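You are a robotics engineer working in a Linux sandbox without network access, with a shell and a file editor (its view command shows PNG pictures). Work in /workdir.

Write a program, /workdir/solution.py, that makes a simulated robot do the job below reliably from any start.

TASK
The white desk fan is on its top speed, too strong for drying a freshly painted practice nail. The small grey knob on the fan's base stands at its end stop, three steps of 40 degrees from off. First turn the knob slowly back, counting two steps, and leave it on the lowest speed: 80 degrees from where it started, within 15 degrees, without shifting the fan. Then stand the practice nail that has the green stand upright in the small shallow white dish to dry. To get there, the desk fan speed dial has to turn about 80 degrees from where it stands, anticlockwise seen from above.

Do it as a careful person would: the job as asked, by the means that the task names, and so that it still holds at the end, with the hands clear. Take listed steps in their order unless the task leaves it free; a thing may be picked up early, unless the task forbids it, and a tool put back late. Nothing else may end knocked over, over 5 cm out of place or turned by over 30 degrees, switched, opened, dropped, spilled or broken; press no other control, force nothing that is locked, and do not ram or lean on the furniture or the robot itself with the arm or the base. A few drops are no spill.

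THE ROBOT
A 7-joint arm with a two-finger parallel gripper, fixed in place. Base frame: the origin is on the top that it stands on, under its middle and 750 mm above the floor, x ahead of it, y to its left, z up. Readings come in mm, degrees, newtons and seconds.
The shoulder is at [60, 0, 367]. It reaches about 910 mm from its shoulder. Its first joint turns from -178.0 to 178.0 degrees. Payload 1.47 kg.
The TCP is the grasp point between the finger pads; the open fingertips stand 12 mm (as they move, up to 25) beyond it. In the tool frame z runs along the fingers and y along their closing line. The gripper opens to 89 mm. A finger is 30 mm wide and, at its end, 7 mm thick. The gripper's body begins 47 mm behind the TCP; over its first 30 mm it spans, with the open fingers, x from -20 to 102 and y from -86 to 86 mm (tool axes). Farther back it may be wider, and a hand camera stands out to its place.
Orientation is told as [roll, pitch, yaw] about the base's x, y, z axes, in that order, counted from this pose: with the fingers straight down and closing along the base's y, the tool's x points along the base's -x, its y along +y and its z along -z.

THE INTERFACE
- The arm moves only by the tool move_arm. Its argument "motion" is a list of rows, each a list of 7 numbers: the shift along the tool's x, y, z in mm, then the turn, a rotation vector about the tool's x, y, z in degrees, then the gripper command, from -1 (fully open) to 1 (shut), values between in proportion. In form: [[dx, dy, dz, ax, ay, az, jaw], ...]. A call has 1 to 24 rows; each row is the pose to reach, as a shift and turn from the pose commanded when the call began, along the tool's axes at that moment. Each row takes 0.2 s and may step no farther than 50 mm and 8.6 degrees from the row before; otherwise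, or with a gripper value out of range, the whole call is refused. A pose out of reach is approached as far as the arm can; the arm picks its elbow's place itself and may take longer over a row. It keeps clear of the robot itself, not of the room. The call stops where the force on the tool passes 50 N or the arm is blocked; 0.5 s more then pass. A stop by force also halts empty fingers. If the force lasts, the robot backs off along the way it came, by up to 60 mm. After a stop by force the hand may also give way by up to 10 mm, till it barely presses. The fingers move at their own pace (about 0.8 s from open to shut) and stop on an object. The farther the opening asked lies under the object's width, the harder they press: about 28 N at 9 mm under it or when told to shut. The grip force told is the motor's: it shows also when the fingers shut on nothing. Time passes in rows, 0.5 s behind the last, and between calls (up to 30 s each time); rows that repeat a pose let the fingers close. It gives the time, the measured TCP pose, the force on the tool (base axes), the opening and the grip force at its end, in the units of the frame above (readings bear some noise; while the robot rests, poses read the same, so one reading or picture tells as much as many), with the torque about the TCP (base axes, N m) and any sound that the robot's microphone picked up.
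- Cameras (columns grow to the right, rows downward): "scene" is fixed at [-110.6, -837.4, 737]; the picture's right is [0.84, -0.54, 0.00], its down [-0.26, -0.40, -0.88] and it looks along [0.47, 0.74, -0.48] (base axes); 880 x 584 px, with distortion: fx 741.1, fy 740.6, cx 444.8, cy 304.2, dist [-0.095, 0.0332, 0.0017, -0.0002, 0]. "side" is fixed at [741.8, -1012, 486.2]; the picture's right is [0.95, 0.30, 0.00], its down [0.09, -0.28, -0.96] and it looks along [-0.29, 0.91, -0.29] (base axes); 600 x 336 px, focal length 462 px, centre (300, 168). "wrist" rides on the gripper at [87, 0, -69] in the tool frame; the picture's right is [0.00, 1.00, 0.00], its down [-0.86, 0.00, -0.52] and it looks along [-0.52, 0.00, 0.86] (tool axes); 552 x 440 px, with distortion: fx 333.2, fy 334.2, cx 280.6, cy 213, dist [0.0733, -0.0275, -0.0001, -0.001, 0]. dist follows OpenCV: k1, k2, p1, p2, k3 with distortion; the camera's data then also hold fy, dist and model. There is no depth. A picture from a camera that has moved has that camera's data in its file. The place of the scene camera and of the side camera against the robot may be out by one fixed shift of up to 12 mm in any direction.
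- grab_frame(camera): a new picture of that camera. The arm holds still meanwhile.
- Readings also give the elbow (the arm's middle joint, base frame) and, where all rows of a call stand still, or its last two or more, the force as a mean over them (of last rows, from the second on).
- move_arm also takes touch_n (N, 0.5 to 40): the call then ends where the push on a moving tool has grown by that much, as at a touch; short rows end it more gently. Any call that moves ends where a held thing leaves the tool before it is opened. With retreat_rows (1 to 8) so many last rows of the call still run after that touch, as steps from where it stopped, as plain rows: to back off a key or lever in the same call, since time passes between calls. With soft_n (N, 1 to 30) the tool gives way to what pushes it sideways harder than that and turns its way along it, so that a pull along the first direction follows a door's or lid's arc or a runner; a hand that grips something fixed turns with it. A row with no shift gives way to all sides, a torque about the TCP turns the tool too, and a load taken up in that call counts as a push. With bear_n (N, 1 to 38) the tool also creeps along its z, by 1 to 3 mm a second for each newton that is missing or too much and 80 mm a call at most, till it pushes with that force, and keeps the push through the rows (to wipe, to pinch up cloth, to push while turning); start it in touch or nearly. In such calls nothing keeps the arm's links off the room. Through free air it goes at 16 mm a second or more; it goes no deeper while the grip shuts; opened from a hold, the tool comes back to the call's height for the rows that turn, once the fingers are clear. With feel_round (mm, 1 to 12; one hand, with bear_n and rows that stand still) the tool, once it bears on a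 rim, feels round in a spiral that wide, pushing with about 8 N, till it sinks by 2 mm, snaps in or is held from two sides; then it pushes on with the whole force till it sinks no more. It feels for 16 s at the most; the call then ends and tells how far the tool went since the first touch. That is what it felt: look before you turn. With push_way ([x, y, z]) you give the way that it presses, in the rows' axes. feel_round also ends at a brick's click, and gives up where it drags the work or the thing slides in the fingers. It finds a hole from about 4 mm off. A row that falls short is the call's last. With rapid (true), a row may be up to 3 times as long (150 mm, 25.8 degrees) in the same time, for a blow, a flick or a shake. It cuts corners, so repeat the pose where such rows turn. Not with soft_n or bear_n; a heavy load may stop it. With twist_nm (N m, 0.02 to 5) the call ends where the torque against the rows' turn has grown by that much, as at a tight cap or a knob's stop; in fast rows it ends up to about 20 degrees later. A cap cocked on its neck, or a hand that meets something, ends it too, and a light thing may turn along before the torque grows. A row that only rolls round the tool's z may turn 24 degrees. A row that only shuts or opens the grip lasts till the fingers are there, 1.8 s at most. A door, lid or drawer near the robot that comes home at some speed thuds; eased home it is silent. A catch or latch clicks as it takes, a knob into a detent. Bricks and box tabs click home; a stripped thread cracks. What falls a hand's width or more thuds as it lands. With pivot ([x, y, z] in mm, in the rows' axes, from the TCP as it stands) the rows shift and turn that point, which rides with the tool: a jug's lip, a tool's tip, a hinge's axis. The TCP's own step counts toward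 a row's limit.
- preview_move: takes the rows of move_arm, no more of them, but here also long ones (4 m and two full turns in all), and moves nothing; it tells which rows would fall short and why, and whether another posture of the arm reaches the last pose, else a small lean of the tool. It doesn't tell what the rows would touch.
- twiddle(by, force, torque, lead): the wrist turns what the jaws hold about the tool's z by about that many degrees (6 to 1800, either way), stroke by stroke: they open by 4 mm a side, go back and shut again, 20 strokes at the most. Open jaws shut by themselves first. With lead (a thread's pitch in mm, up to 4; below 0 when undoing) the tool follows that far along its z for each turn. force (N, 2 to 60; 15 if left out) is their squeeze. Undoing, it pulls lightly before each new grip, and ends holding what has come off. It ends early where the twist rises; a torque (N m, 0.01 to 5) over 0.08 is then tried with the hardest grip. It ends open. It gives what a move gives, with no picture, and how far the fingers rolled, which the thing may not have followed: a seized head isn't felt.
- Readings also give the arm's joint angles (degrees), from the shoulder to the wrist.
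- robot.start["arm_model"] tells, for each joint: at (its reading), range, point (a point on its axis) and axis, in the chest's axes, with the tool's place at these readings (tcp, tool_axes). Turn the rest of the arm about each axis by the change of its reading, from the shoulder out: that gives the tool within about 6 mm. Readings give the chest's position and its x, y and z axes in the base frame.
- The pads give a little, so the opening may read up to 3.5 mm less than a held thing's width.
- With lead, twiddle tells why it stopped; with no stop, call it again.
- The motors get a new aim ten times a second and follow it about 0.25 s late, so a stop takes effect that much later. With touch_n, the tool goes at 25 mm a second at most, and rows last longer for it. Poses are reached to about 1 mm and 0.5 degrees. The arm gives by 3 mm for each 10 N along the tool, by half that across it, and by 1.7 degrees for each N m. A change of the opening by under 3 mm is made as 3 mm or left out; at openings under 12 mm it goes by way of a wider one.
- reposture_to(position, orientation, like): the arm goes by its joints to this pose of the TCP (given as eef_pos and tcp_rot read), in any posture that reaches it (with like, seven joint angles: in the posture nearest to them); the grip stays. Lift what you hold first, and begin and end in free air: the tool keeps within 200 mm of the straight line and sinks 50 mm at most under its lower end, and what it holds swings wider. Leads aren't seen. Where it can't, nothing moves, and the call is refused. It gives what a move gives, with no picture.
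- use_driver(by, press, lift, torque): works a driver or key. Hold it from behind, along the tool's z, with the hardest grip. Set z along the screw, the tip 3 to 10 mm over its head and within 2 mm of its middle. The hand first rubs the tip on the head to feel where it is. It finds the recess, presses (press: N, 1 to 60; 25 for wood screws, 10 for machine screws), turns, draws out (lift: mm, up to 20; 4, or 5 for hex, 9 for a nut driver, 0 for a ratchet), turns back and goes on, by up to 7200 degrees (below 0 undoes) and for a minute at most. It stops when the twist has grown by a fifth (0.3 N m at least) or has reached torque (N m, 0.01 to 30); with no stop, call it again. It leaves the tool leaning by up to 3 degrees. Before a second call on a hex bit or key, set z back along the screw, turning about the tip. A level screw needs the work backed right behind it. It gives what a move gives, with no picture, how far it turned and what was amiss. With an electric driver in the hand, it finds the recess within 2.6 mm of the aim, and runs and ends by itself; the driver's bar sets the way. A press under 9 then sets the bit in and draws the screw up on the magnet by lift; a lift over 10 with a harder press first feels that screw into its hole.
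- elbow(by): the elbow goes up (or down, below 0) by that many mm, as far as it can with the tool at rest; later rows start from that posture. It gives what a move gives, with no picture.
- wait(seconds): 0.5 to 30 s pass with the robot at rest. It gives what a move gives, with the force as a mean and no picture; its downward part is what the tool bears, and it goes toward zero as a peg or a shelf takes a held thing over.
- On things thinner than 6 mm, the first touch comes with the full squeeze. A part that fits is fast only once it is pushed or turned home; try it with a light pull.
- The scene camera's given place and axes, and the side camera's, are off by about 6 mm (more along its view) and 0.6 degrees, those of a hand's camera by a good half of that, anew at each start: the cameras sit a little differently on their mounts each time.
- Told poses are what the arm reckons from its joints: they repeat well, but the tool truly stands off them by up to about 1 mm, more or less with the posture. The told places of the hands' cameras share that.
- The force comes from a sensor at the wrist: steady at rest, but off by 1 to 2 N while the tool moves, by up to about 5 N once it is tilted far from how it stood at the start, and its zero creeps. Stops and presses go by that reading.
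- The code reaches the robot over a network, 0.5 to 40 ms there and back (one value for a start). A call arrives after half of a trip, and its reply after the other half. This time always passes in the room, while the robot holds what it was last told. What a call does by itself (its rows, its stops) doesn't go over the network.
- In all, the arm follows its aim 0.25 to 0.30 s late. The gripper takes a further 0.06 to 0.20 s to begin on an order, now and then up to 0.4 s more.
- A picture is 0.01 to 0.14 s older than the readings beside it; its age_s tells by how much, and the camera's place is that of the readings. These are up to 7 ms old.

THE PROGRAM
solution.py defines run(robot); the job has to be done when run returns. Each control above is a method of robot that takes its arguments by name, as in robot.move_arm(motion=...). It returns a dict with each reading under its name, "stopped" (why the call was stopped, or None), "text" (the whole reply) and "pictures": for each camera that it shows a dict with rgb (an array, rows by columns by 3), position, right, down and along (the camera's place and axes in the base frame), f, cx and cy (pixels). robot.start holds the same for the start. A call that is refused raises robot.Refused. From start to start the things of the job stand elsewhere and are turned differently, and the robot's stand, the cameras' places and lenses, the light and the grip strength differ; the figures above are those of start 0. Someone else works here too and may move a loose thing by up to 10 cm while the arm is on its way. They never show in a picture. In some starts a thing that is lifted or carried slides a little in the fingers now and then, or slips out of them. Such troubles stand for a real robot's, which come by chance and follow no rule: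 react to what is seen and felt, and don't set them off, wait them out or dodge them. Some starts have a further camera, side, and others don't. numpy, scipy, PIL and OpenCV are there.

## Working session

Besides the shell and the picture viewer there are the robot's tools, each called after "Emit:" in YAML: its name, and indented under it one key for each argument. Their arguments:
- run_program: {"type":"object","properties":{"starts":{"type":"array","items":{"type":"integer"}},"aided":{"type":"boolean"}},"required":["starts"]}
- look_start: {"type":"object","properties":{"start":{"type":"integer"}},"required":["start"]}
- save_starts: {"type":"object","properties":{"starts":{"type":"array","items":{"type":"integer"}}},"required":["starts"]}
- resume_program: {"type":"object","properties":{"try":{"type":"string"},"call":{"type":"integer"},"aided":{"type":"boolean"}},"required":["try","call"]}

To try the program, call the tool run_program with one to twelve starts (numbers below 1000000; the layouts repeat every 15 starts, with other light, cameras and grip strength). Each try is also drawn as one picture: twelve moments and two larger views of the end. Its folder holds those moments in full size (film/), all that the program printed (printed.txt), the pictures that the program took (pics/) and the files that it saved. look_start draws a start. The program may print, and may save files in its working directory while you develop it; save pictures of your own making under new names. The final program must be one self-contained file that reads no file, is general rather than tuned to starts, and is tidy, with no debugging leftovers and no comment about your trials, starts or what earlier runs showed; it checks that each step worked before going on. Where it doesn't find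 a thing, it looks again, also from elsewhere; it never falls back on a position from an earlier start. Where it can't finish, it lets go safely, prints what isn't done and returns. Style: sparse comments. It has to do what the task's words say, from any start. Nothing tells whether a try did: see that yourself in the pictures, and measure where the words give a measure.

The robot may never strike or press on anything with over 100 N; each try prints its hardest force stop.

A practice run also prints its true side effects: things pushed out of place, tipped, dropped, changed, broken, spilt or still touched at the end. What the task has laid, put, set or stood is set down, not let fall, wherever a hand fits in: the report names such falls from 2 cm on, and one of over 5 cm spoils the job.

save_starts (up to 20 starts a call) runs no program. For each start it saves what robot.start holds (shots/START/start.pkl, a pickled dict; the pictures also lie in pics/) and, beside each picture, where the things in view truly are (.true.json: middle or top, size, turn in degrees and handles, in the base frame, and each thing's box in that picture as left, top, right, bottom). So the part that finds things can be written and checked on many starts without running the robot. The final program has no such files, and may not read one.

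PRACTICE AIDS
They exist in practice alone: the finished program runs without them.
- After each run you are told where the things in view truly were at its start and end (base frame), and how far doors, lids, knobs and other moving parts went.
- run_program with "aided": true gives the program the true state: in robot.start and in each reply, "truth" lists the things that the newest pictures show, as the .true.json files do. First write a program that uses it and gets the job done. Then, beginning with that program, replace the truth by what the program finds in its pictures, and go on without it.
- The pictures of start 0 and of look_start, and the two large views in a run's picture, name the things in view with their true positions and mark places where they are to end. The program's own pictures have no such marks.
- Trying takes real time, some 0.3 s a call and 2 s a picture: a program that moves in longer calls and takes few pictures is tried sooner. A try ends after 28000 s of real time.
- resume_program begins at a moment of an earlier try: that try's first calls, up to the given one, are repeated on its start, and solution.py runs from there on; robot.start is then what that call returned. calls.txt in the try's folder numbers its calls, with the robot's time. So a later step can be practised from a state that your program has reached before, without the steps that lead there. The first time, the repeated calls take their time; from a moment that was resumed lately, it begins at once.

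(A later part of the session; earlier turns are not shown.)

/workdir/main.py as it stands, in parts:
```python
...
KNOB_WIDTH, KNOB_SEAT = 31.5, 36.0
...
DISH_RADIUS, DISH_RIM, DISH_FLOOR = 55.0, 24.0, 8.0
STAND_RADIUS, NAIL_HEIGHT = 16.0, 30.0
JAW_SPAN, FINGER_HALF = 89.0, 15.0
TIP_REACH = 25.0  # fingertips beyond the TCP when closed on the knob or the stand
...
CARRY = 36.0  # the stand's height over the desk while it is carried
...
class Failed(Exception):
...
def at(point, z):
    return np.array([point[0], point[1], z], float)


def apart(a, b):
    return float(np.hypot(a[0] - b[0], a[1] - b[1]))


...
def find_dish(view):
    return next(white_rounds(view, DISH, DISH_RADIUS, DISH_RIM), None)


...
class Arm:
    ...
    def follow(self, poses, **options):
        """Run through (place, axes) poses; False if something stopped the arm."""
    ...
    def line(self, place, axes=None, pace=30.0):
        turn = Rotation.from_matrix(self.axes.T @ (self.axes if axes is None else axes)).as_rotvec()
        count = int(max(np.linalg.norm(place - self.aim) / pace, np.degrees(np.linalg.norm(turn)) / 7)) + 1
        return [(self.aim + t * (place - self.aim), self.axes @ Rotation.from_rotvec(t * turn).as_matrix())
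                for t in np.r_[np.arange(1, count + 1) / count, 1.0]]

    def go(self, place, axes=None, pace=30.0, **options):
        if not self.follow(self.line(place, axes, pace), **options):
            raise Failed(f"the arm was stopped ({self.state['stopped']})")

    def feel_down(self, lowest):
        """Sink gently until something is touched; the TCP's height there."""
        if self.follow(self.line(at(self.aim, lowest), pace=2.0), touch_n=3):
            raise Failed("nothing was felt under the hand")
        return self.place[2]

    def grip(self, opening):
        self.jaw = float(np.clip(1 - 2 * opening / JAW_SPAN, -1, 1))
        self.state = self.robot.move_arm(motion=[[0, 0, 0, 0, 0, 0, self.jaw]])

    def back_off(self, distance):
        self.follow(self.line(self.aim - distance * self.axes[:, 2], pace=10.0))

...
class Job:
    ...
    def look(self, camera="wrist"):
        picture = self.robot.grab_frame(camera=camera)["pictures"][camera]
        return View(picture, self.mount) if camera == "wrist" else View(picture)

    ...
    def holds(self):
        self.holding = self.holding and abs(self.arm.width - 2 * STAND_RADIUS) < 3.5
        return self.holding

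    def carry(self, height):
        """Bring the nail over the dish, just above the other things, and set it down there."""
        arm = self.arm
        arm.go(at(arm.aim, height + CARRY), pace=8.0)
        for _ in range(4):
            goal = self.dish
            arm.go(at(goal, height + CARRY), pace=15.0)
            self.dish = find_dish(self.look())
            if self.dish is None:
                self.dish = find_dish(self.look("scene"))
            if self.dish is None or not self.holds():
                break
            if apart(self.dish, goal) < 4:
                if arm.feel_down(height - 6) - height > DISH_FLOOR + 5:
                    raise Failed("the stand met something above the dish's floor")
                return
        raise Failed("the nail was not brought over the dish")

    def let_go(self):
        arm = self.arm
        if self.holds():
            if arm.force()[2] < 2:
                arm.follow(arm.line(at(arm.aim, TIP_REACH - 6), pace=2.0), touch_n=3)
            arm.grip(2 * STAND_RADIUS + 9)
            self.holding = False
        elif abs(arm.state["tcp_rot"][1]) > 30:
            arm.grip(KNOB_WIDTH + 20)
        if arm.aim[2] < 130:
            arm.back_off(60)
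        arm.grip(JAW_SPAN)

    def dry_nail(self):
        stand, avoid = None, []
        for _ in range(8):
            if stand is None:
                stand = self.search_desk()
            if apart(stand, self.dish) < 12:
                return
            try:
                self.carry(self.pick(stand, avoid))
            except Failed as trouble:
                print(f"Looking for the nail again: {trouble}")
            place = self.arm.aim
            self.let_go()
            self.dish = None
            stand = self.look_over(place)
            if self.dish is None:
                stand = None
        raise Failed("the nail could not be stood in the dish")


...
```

Emit:
run_program:
  starts: [30,40]

```text
start 30: the program ran to its end; ended at 106 s after 72 calls; force stops 0; side effects: none; picture: runs/006_start30/film.png
truly, at the start (base frame, mm): desk fan speed dial middle [635.0, 303.0, 48.0], turned to 120.0 degrees (shut 0.0, open 120.0); practice nail on a green stand middle [376.0, 122.0, 16.0], turned -36.0 degrees; trinket dish middle [443.0, -28.0, 12.0], turned 47.0 degrees; desk fan vanes middle [651.0, 324.0, 266.0], turned to 26169.1 degrees (shut 0.0, open 180.0); blue gel pot lid middle [349.0, 265.0, 19.0], turned 14.0 degrees; kettle lid middle [365.0, 436.0, 215.0], turned to -0.0 degrees (shut 0.0, open 82.0); blue gel pot middle [349.0, 265.0, 11.0], turned 14.0 degrees; kettle switch middle [417.0, 338.0, 38.0], turned to 0.0 degrees (shut 0.0, open 14.0); practice nail on a black stand middle [275.0, 182.0, 16.0], turned 90.0 degrees; pink gel pot lid middle [287.0, 273.0, 19.0], turned 2.0 degrees; pink gel pot middle [287.0, 273.0, 11.0], turned 2.0 degrees; practice nail on a white stand middle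 [220.0, 182.0, 16.0], turned 90.0 degrees; desk fan middle [671.0, 361.0, 201.0], turned -30.0 degrees; kettle middle [393.0, 435.0, 114.0], turned 0.0 degrees; red gel pot lid middle [225.0, 265.0, 19.0], turned -10.0 degrees; red gel pot middle [225.0, 265.0, 11.0], turned -10.0 degrees
truly, at the end (base frame, mm): desk fan speed dial middle [635.0, 303.0, 48.0], turned to 40.0 degrees (shut 0.0, open 120.0); practice nail on a green stand middle [444.0, -30.0, 24.0], turned -35.0 degrees; trinket dish middle [443.0, -28.0, 12.0], turned 47.0 degrees; practice nail on a black stand middle [275.0, 182.0, 16.0], turned 90.0 degrees; practice nail on a white stand middle [220.0, 182.0, 16.0], turned 90.0 degrees; blue gel pot lid middle [349.0, 265.0, 19.0], turned 14.0 degrees; blue gel pot middle [349.0, 265.0, 11.0], turned 14.0 degrees; pink gel pot lid middle [287.0, 273.0, 19.0], turned 2.0 degrees; pink gel pot middle [287.0, 273.0, 11.0], turned 2.0 degrees; red gel pot lid middle [225.0, 265.0, 19.0], turned -10.0 degrees; kettle switch middle [417.0, 338.0, 38.0], turned to 0.0 degrees (shut 0.0, open 14.0); red gel pot middle [225.0, 265.0, 11.0], turned -10.0 degrees; blue case clasp button middle [144.0, 208.0, 8.0], slid to -0.0 (shut 0.0, open 2.0); blue set large clipper elastic middle [126.0, 192.0, 6.0], slid to 2.4 (shut 0.0, open 6.0); blue set large nail clipper jaw middle [126.0, 196.0, 6.0], turned to -0.0 degrees (shut 0.0, open 2.0)
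truly, parts that move: desk fan speed dial turns from 0 (shut) to 120 (open) degrees: 120 at the start, 39.9 to 120 on the way, 40 at the end; desk fan vanes turns from 0 (shut) to 180 (open) degrees: 26169.1 at the start, 26169.1 to 221908 on the way, 221908 at the end; kettle lid turns from 0 (shut) to 82 (open) degrees: -0 at the start, -0 to -0 on the way, -0 at the end; kettle switch turns from 0 (shut) to 14 (open) degrees: 0 at the start, 0 to 0 on the way, 0 at the end; blue case clasp button slides from 0 (shut) to 2 (open) mm: -0 at the start, -0 to -0 on the way, -0 at the end; blue set large clipper elastic slides from 0 (shut) to 6 (open) mm: 2.4 at the start, 2.4 to 2.4 on the way, 2.4 at the end; blue set large nail clipper lever turns from 0 (shut) to 174 (open) degrees: -0 at the start, -0 to -0 on the way, -0 at the end; blue set large nail clipper jaw turns from 0 (shut) to 2 (open) degrees: -0 at the start, -0 to -0 on the way, -0 at the end
Done: the fan is on its lowest speed and the green nail stands in the dish.

start 40: the program ran to its end; ended at 104 s after 71 calls; force stops 0; side effects: none; picture: runs/006_start40/film.png
truly, at the start (base frame, mm): desk fan speed dial middle [635.0, 303.0, 48.0], turned to 120.0 degrees (shut 0.0, open 120.0); practice nail on a green stand middle [384.0, 136.0, 16.0], turned 143.0 degrees; trinket dish middle [399.0, -7.0, 12.0], turned 12.0 degrees; desk fan vanes middle [651.0, 324.0, 266.0], turned to 26422.1 degrees (shut 0.0, open 180.0); practice nail on a black stand middle [275.0, 182.0, 16.0], turned 90.0 degrees; blue gel pot lid middle [349.0, 265.0, 19.0], turned 14.0 degrees; blue gel pot middle [349.0, 265.0, 11.0], turned 14.0 degrees; kettle switch middle [417.0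, 338.0, 38.0], turned to 0.0 degrees (shut 0.0, open 14.0); practice nail on a white stand middle [220.0, 182.0, 16.0], turned 90.0 degrees; pink gel pot lid middle [287.0, 273.0, 19.0], turned 2.0 degrees; pink gel pot middle [287.0, 273.0, 11.0], turned 2.0 degrees; kettle lid middle [365.0, 436.0, 215.0], turned to -0.0 degrees (shut 0.0, open 82.0); desk fan middle [671.0, 361.0, 201.0], turned -30.0 degrees; red gel pot lid middle [225.0, 265.0, 19.0], turned -10.0 degrees; red gel pot middle [225.0, 265.0, 11.0], turned -10.0 degrees
truly, at the end (base frame, mm): desk fan speed dial middle [635.0, 302.0, 48.0], turned to 39.9 degrees (shut 0.0, open 120.0); practice nail on a green stand middle [400.0, -9.0, 24.0], turned 143.0 degrees; trinket dish middle [399.0, -7.0, 12.0], turned 12.0 degrees; practice nail on a black stand middle [275.0, 182.0, 16.0], turned 90.0 degrees; practice nail on a white stand middle [220.0, 182.0, 16.0], turned 90.0 degrees; blue gel pot lid middle [349.0, 265.0, 19.0], turned 14.0 degrees; blue gel pot middle [349.0, 265.0, 11.0], turned 14.0 degrees; pink gel pot lid middle [287.0, 273.0, 19.0], turned 2.0 degrees; pink gel pot middle [287.0, 273.0, 11.0], turned 2.0 degrees; red gel pot lid middle [225.0, 265.0, 19.0], turned -10.0 degrees; red gel pot middle [225.0, 265.0, 11.0], turned -10.0 degrees; blue case clasp button middle [144.0, 208.0, 8.0], slid to -0.0 (shut 0.0, open 2.0); blue set large clipper elastic middle [126.0, 192.0, 6.0], slid to 2.4 (shut 0.0, open 6.0); large nail clipper middle [126.0, 190.0, 4.0], turned 93.0 degrees; blue set large nail clipper jaw middle [126.0, 196.0, 6.0], turned to -0.0 degrees (shut 0.0, open 2.0); blue set large nail clipper lever middle [126.0, 197.0, 7.0], turned to -0.0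 degrees (shut 0.0, open 174.0)
truly, parts that move: desk fan speed dial turns from 0 (shut) to 120 (open) degrees: 120 at the start, 39.8 to 120 on the way, 39.9 at the end; desk fan vanes turns from 0 (shut) to 180 (open) degrees: 26422.1 at the start, 26422.1 to 216200 on the way, 216200 at the end; kettle switch turns from 0 (shut) to 14 (open) degrees: 0 at the start, 0 to 0 on the way, 0 at the end; kettle lid turns from 0 (shut) to 82 (open) degrees: -0 at the start, -0 to -0 on the way, -0 at the end; blue case clasp button slides from 0 (shut) to 2 (open) mm: -0 at the start, -0 to -0 on the way, -0 at the end; blue set large clipper elastic slides from 0 (shut) to 6 (open) mm: 2.4 at the start, 2.4 to 2.4 on the way, 2.4 at the end; blue set large nail clipper lever turns from 0 (shut) to 174 (open) degrees: -0 at the start, -0 to -0 on the way, -0 at the end; blue set large nail clipper jaw turns from 0 (shut) to 2 (open) degrees: -0 at the start, -0 to -0 on the way, -0 at the end
Done: the fan is on its lowest speed and the green nail stands in the dish.
```

```bash
cd /workdir && cut -c1-190 runs/006_start40/log.txt; cat runs/006_start40/printed.txt | head -5; ls runs/006_start40 | head -30
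```

```text
  #1 move 4 1.4 [469.2, -40.1, 340.1] [ 0  0 -9] F [0.2, -0.1, 0.0] w 88.8 [  75  -39  -66  125  -37   76 -147]  
  #2 repo 0 6.8 [470.0, -40.3, 340.3] [ 0  0 90] F [-0.1, -0.1, 0.2] w 88.8 [ 40 -16 -42 127 -11  66  94]  
  #3 move 5 8.3 [470.5, -40.1, 340.0] [  0 -22  85] F [0.2, 0.2, 0.2] w 88.8 [ 44 -17 -56 126   9  66  80]  
  #4 pic wrist
search_fan -> Fan(knob=array([629.3, 294.8, 109.3]), heading=np.float64(61.527787306878))
  #5 move 13 11.6 [642.6, 180.8, 164.4] [  0 -12  97] F [0.0, -0.1, -0.1] w 88.8 [ 44  44 -39  92  46  59  70]  
  #6 pic wrist
  #7 move 11 14.3 [526.5, 243.0, 165.6] [  0 -12  26] F [0.0, 0.0, 0.0] w 88.8 [ 84  34 -58 123  52  35 146]  
  #8 pic wrist
  #9 move 6 16.1 [575.1, 193.3, 165.1] [  0 -12  62] F [-0.2, 0.1, 0.2] w 88.8 [ 63  34 -48 115  51  43 102]  
  #10 pic wrist
measure_fan -> Fan(knob=array([633.8, 302.2, 117.5]), heading=np.float64(60.70867162987953)) mount [ 0.7  2.6 -3.3  0.   0.4  0.4]
  #11 move 1 18.3 [574.8, 193.6, 165.0] [  0 -12  62] F [-0.19, 0.05, 0.29] w 52.2 [ 63  34 -48 115  51  43 102]  
  #12 move 7 20.2 [595.4, 233.7, 124.8] [  0 -50  61] F [-0.1, 0.0, 0.4] w 52.2 [ 41  35 -27 119 111  46  44]  
  #13 move 8 22.4 [583.6, 277.3, 105.8] [  0 -50  26] F [-0.5, -0.5, 0.0] w 52.2 [ 60  40 -30 115 168  21  33]  
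  #14 move 12 25.5 [625.2, 298.4, 66.9] [  0 -50  26] F [-0.2, 0.1, 0.4] w 52.2 [ 55  51 -27 102 166  19  36]  
  #15 wait 0 26.5 [625.1, 298.3, 66.9] [  0 -50  26] F [-0.13, 0.06, 0.37] w 52.2 [ 55  51 -27 102 166  19  36]  
  #16 move 1 27.8 [625.3, 297.9, 66.9] [  0 -50  26] F [0.08, -0.37, 0.46] w 31.1 [ 55  51 -27 102 166  19  36]  
  #17 wait 0 28.8 [625.3, 297.9, 66.9] [  0 -50  26] F [0.57, -1.31, 0.38] w 31.1 [ 55  51 -27 102 166  19  36]  
  #18 move 6 30.6 [626.1, 296.4, 66.6] [  1 -50  35] F [1.8, -1.3, 0.2] w 31.1 [ 49  49 -22 104 151  25  38]  
  #19 wait 0 31.6 [626.1, 296.4, 66.6] [  1 -50  35] F [1.38, -1.3, 0.49] w 31.1 [ 49  49 -22 104 151  26  38]  
  #20 move 6 33.3 [627.4, 295.0, 66.4] [  1 -50  45] F [1.1, -0.8, 0.3] w 31.1 [ 44  48 -20 105 137  32  41]  
  #21 wait 0 34.3 [627.4, 295.0, 66.4] [  1 -50  45] F [1.24, -0.57, 0.56] w 31.1 [ 44  48 -20 105 137  32  41]  
  #22 move 6 36.0 [628.8, 294.0, 66.6] [  1 -50  55] F [0.4, 0.0, 1.0] w 31.1 [ 40  48 -19 105 123  38  44]  
  #23 wait 0 37.0 [628.8, 294.0, 66.6] [  1 -50  55] F [0.74, 0.13, 0.54] w 31.1 [ 40  48 -19 105 123  38  44]  
  #24 move 6 38.7 [630.3, 293.1, 66.5] [  1 -50  65] F [0.8, 0.0, 0.9] w 31.1 [ 37  50 -20 102 111  45  45]  
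  #25 wait 0 39.8 [630.3, 293.1, 66.5] [  1 -50  65] F [0.87, 0.11, 0.66] w 31.1 [ 37  50 -20 102 111  45  45]  
  #26 wait 0 40.8 [630.3, 293.1, 66.5] [  1 -50  65] F [0.84, 0.09, 0.56] w 31.1 [ 37  50 -20 102 111  45  45]  
  #27 move 6 42.5 [632.0, 292.7, 66.7] [  0 -50  75] F [1.0, -0.3, 0.0] w 30.7 [ 35  53 -22  98 101  53  46]  
  #28 wait 0 43.5 [632.0, 292.7, 66.7] [  0 -50  75] F [0.92, -0.29, 0.09] w 30.7 [ 36  53 -22  98 101  53  46]  
  #29 move 6 45.2 [633.7, 292.3, 66.7] [  1 -50  85] F [1.1, -0.1, 0.7] w 30.7 [ 33  56 -23  91  92  61  46] click 
  #30 wait 0 46.2 [633.8, 292.3, 66.8] [  1 -50  85] F [0.68, 0.0, 0.71] w 30.7 [ 33  56 -23  91  92  61  47]  
  #31 move 6 47.9 [635.5, 292.2, 66.8] [  0 -50  95] F [0.4, -0.1, 0.5] w 30.7 [ 30  60 -24  83  84  69  46]  
  #32 wait 0 48.9 [635.5, 292.2, 66.8] [  0 -50  95] F [0.42, 0.01, 0.35] w 30.7 [ 30  60 -24  83  84  69  46]  
  #33 move 6 50.7 [637.2, 292.5, 66.7] [  0 -50 106] F [0.5, 0.0, 0.2] w 30.7 [ 27  66 -24  72  77  76  46]  
  #34 wait 0 51.7 [637.2, 292.5, 66.7] [  0 -50 105] F [0.21, 0.01, 0.34] w 30.7 [ 27  66 -24  72  77  76  46]  
turn_knob -> None
  #35 move 1 52.8 [637.2, 292.5, 66.6] [  0 -50 106] F [-0.06, 0.04, 0.28] w 51.4 [ 27  66 -24  72  77  76  46]  
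  #36 move 7 54.7 [649.2, 247.9, 105.4] [  0 -50 105] F [-0.1, -0.2, 0.1] w 51.4 [ 24  62 -27  73  75  82  46]  
  #37 move 1 56.0 [649.3, 247.9, 105.5] [  0 -50 105] F [0.03, -0.14, 0.18] w 88.4 [ 24  62 -27  73  75  82  46]  
  #38 move 7 58.0 [645.4, 187.5, 164.9] [  0 -12  96] F [-0.2, 0.0, 0.1] w 88.4 [ 50  49 -48  90  54  64  69]  
  #39 pic wrist
  #40 move 12 60.9 [530.3, 251.9, 165.1] [  0 -12  26] F [-0.2, 0.1, 0.2] w 88.4 [ 91  43 -66 120  62  43 141]  
  #41 pic wrist
  #42 move 7 62.9 [578.0, 201.9, 164.6] [  0 -12  61] F [0.0, 0.0, 0.3] w 88.4 [ 70  40 -57 113  58  49 100]  
  #43 pic wrist
measure_fan -> Fan(knob=array([633.5, 302.3,  18.8]), heading=np.float64(60.635554832239656)) mount [ 0.9  2.6 -3.7  0.   0.4  0.4]
  #44 move 12 66.4 [470.3, -40.2, 340.0] [ 0  0 36] F [-0.1, 0.3, 0.1] w 88.4 [  97   34 -115  125   32   73  112]  
  #45 repo 0 68.5 [470.3, -40.1, 340.6] [ 0  0 90] F [0.1, 0.1, 0.2] w 88.4 [ 41 -16 -43 127 -12  66  94]  
  #46 move 2 69.4 [470.3, -39.5, 340.0] [ 0  0 90] F [0.07, 0.0, 0.13] w 88.4 [ 41 -16 -43 127 -12  66  94]  
  #47 pic wrist
watch -> [383.7 134.    0. ] dish [398.8  -9.5   0. ]
search_desk -> [383.7 134.    0. ]
  #48 move 1 70.3 [470.3, -39.5, 340.0] [ 0  0 90] F [0.11, 0.03, 0.16] w 88.4 [ 41 -16 -43 127 -12  66  94]  
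  #49 move 2 71.2 [470.3, -39.5, 340.0] [ 0  0 90] F [0.13, 0.03, 0.15] w 88.4 [ 41 -16 -43 127 -12  66  94]  
  #50 move 10 73.8 [383.7, 99.0, 149.6] [ 0  0 90] F [-0.1, 0.0, 0.3] w 88.4 [ 47  -4 -31 156  -5  28 111]  
  #51 pic wrist
watch -> [382.5 135.7   0. ] dish [398.8  -9.5   0. ]
free_yaw -> 90
  #52 move 1 75.3 [383.9, 98.8, 149.7] [ 0  0 90] F [-0.09, -0.11, 0.27] w 45.5 [ 47  -4 -31 156  -5  28 111]  
  #53 move 4 79.0 [382.1, 135.2, 84.8] [ 0  0 90] F [0.1, -0.2, 0.2] w 45.5 [ 51  13 -24 153  19  16  99]  
  #54 pic wrist
watch -> [381.9 135.7   0. ] dish [398.8  -9.5   0. ]
  #55 move 8 81.9 [382.1, 135.8, 36.7] [ 0  0 90] F [0.1, -0.1, 0.2] w 45.5 [ 40  24 -10 150  32   8  89]  
  #56 move 12 84.3 [382.1, 136.0, 23.0] [ 0  0 90] F [-0.1, -0.3, 0.8] w 45.9 [ 37  27  -7 149  34   6  87]  stopped in row 9: the force on the tool changed by as much as was aske
  #57 move 2 85.2 [381.3, 135.2, 25.3] [ 0  0 90] F [0.1, -0.1, 0.3] w 45.5 [ 38  26  -8 149  34   6  88]  
  #58 pic wrist
watch -> [381.6 136.4   0. ] dish [398.8  -9.5   0. ]
  #59 move 1 86.5 [381.3, 135.1, 25.3] [ 0  0 90] F [0.02, -0.22, 0.43] w 31.8 [ 38  26  -8 149  34   6  88]  
pick -> 25.0
  #60 move 6 88.2 [381.5, 135.7, 61.3] [ 0  0 90] F [0.2, 0.0, 0.1] w 31.8 [ 46  18 -18 152  27  12  93]  
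  #61 move 11 90.9 [399.2, -10.1, 60.9] [ 0  0 90] F [-0.3, 0.0, 0.1] w 31.8 [ 23  18 -18 153  29  11  67]  
  #62 pic wrist
  #63 move 23 94.9 [399.0, -9.6, 33.1] [ 0  0 90] F [-0.1, -0.1, 0.8] w 31.8 [ 15  24  -9 151  35   6  62]  stopped in row 17: the force on the tool changed by as much as was ask
carry -> None dish [396.8  -7.8   0. ]
  #64 wait 0 95.9 [399.1, -9.6, 33.1] [ 0  0 90] F [-0.13, -0.1, 0.67] w 31.8 [ 15  24  -9 151  35   6  62]  
  #65 move 9 96.9 [399.0, -9.7, 33.1] [ 0  0 90] F [-0.2, -0.3, 0.8] w 31.8 [ 15  24  -9 151  35   6  62]  stopped in row 2: the force on the tool changed by as much as was aske
  #66 move 1 98.0 [399.0, -9.7, 33.0] [ 0  0 90] F [0.06, -0.28, 0.21] w 40.3 [ 15  24  -9 151  35   6  62]  
  #67 move 8 100.1 [399.0, -9.7, 93.4] [ 0  0 90] F [-0.2, 0.0, 0.4] w 40.3 [ 31  10 -29 155  17  16  76]  
  #68 move 1 101.5 [399.2, -9.7, 93.3] [ 0  0 90] F [-0.11, -0.04, 0.37] w 88.8 [ 31  10 -29 155  17  16  76]  
  #69 move 2 102.4 [399.2, -9.7, 93.3] [ 0  0 90] F [-0.14, -0.02, 0.4] w 88.8 [ 31  10 -29 155  17  16  76]  
  #70 move 4 103.7 [399.1, -45.3, 149.6] [ 0  0 90] F [-0.1, -0.1, 0.5] w 88.8 [ 30  -4 -39 155  -5  28  87]  
  #71 pic wrist
watch -> [398.3  -8.8   8. ] dish [397.3  -7.9   0. ]
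Done: the fan is on its lowest speed and the green nail stands in the dish.
c10.pkl
c39.pkl
c4.pkl
c41.pkl
c43.pkl
c47.pkl
c51.pkl
c54.pkl
c58.pkl
c6.pkl
c62.pkl
c71.pkl
c8.pkl
calls.txt
film
film.png
log.txt
pics
printed.txt
solution.py
```

View /workdir/runs/006_start40/film.png

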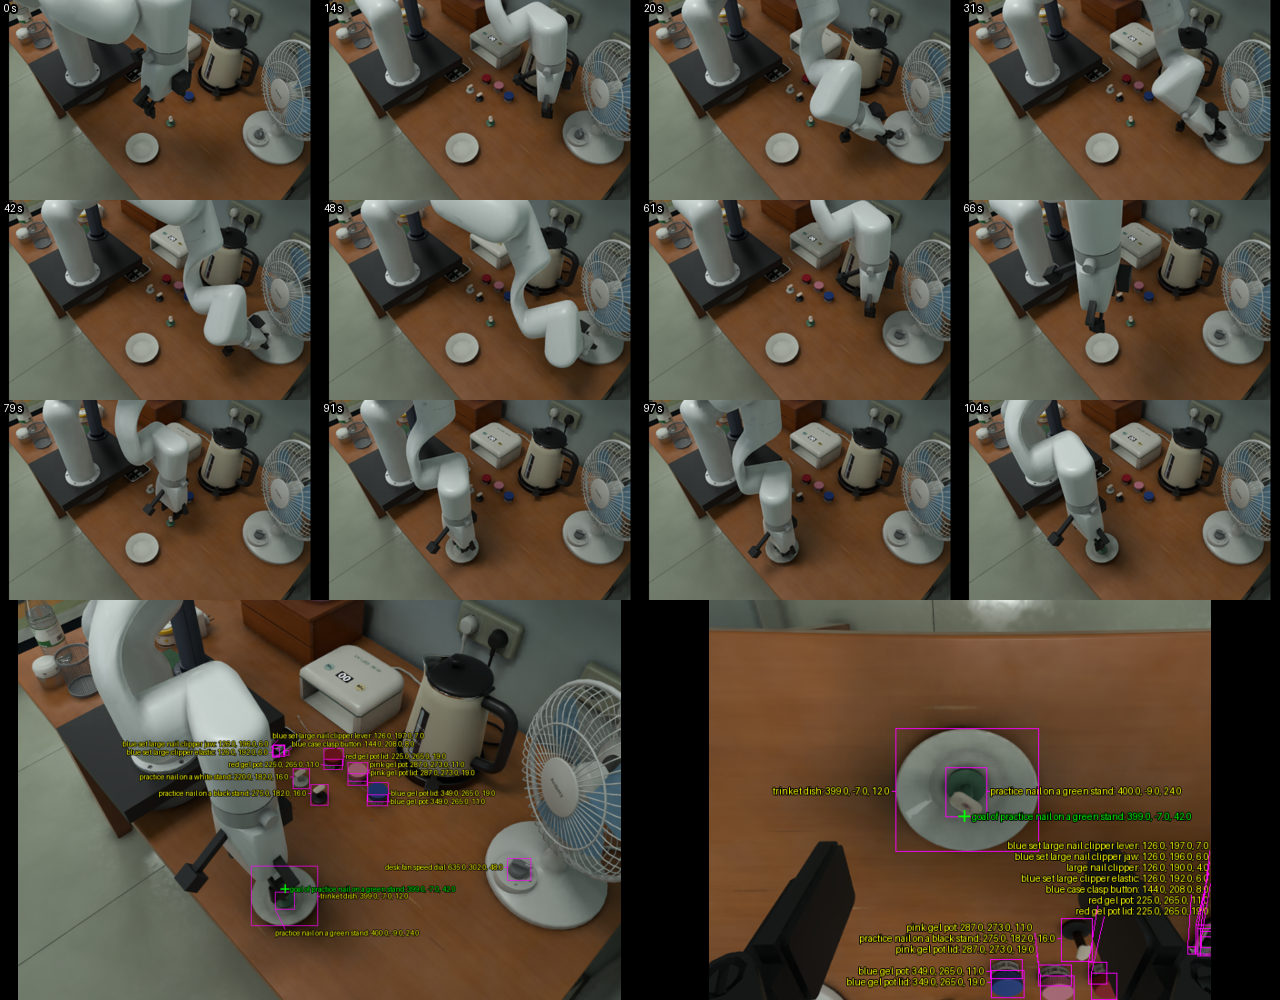

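```bash
cd /workdir && python - <<'E'
s=open('main.py').read()
a=s.index("    def carry(");b=s.index("    def dry_nail(")
s=s[:a]+'''    def carry(self, height):
        """Bring the nail to the dish's floor, passing just above the other things."""
        arm, home = self.arm, self.arm.aim
        for _ in range(4):
            goal = self.dish
            arm.go(at(arm.aim, height + CARRY), pace=8.0)
            arm.go(at(goal, height + CARRY), pace=15.0)
            dish = find_dish(self.look())
            if dish is None:
                dish = find_dish(self.look("scene"))
            if dish is None or not self.holds():
                break
            self.dish = dish
            if apart(dish, goal) < 4 and abs(arm.feel_down(height - 6) - height - DISH_FLOOR) < 5:
                return
        if self.holds():
            arm.go(at(arm.aim, height + CARRY), pace=8.0)
            arm.go(at(home, height + CARRY), pace=15.0)
        raise Failed("the nail did not get to the dish's floor")

    def let_go(self):
        """Set down what is held, open no wider than needed, and draw back."""
        arm = self.arm
        if self.holds():
            arm.follow(arm.line(at(arm.aim, TIP_REACH - 6), pace=2.0), touch_n=3)
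            arm.grip(2 * STAND_RADIUS + 9)
            self.holding = False
        elif abs(arm.state["tcp_rot"][1]) > 30:
            arm.grip(KNOB_WIDTH + 20)
        if arm.aim[2] < 130:
            arm.back_off(60)
        arm.grip(JAW_SPAN)

'''+s[b:]
open('main.py','w').write(s)
E
cat main.py dev.py > solution.py; python -c "import solution"
```

```text
(no output)
```

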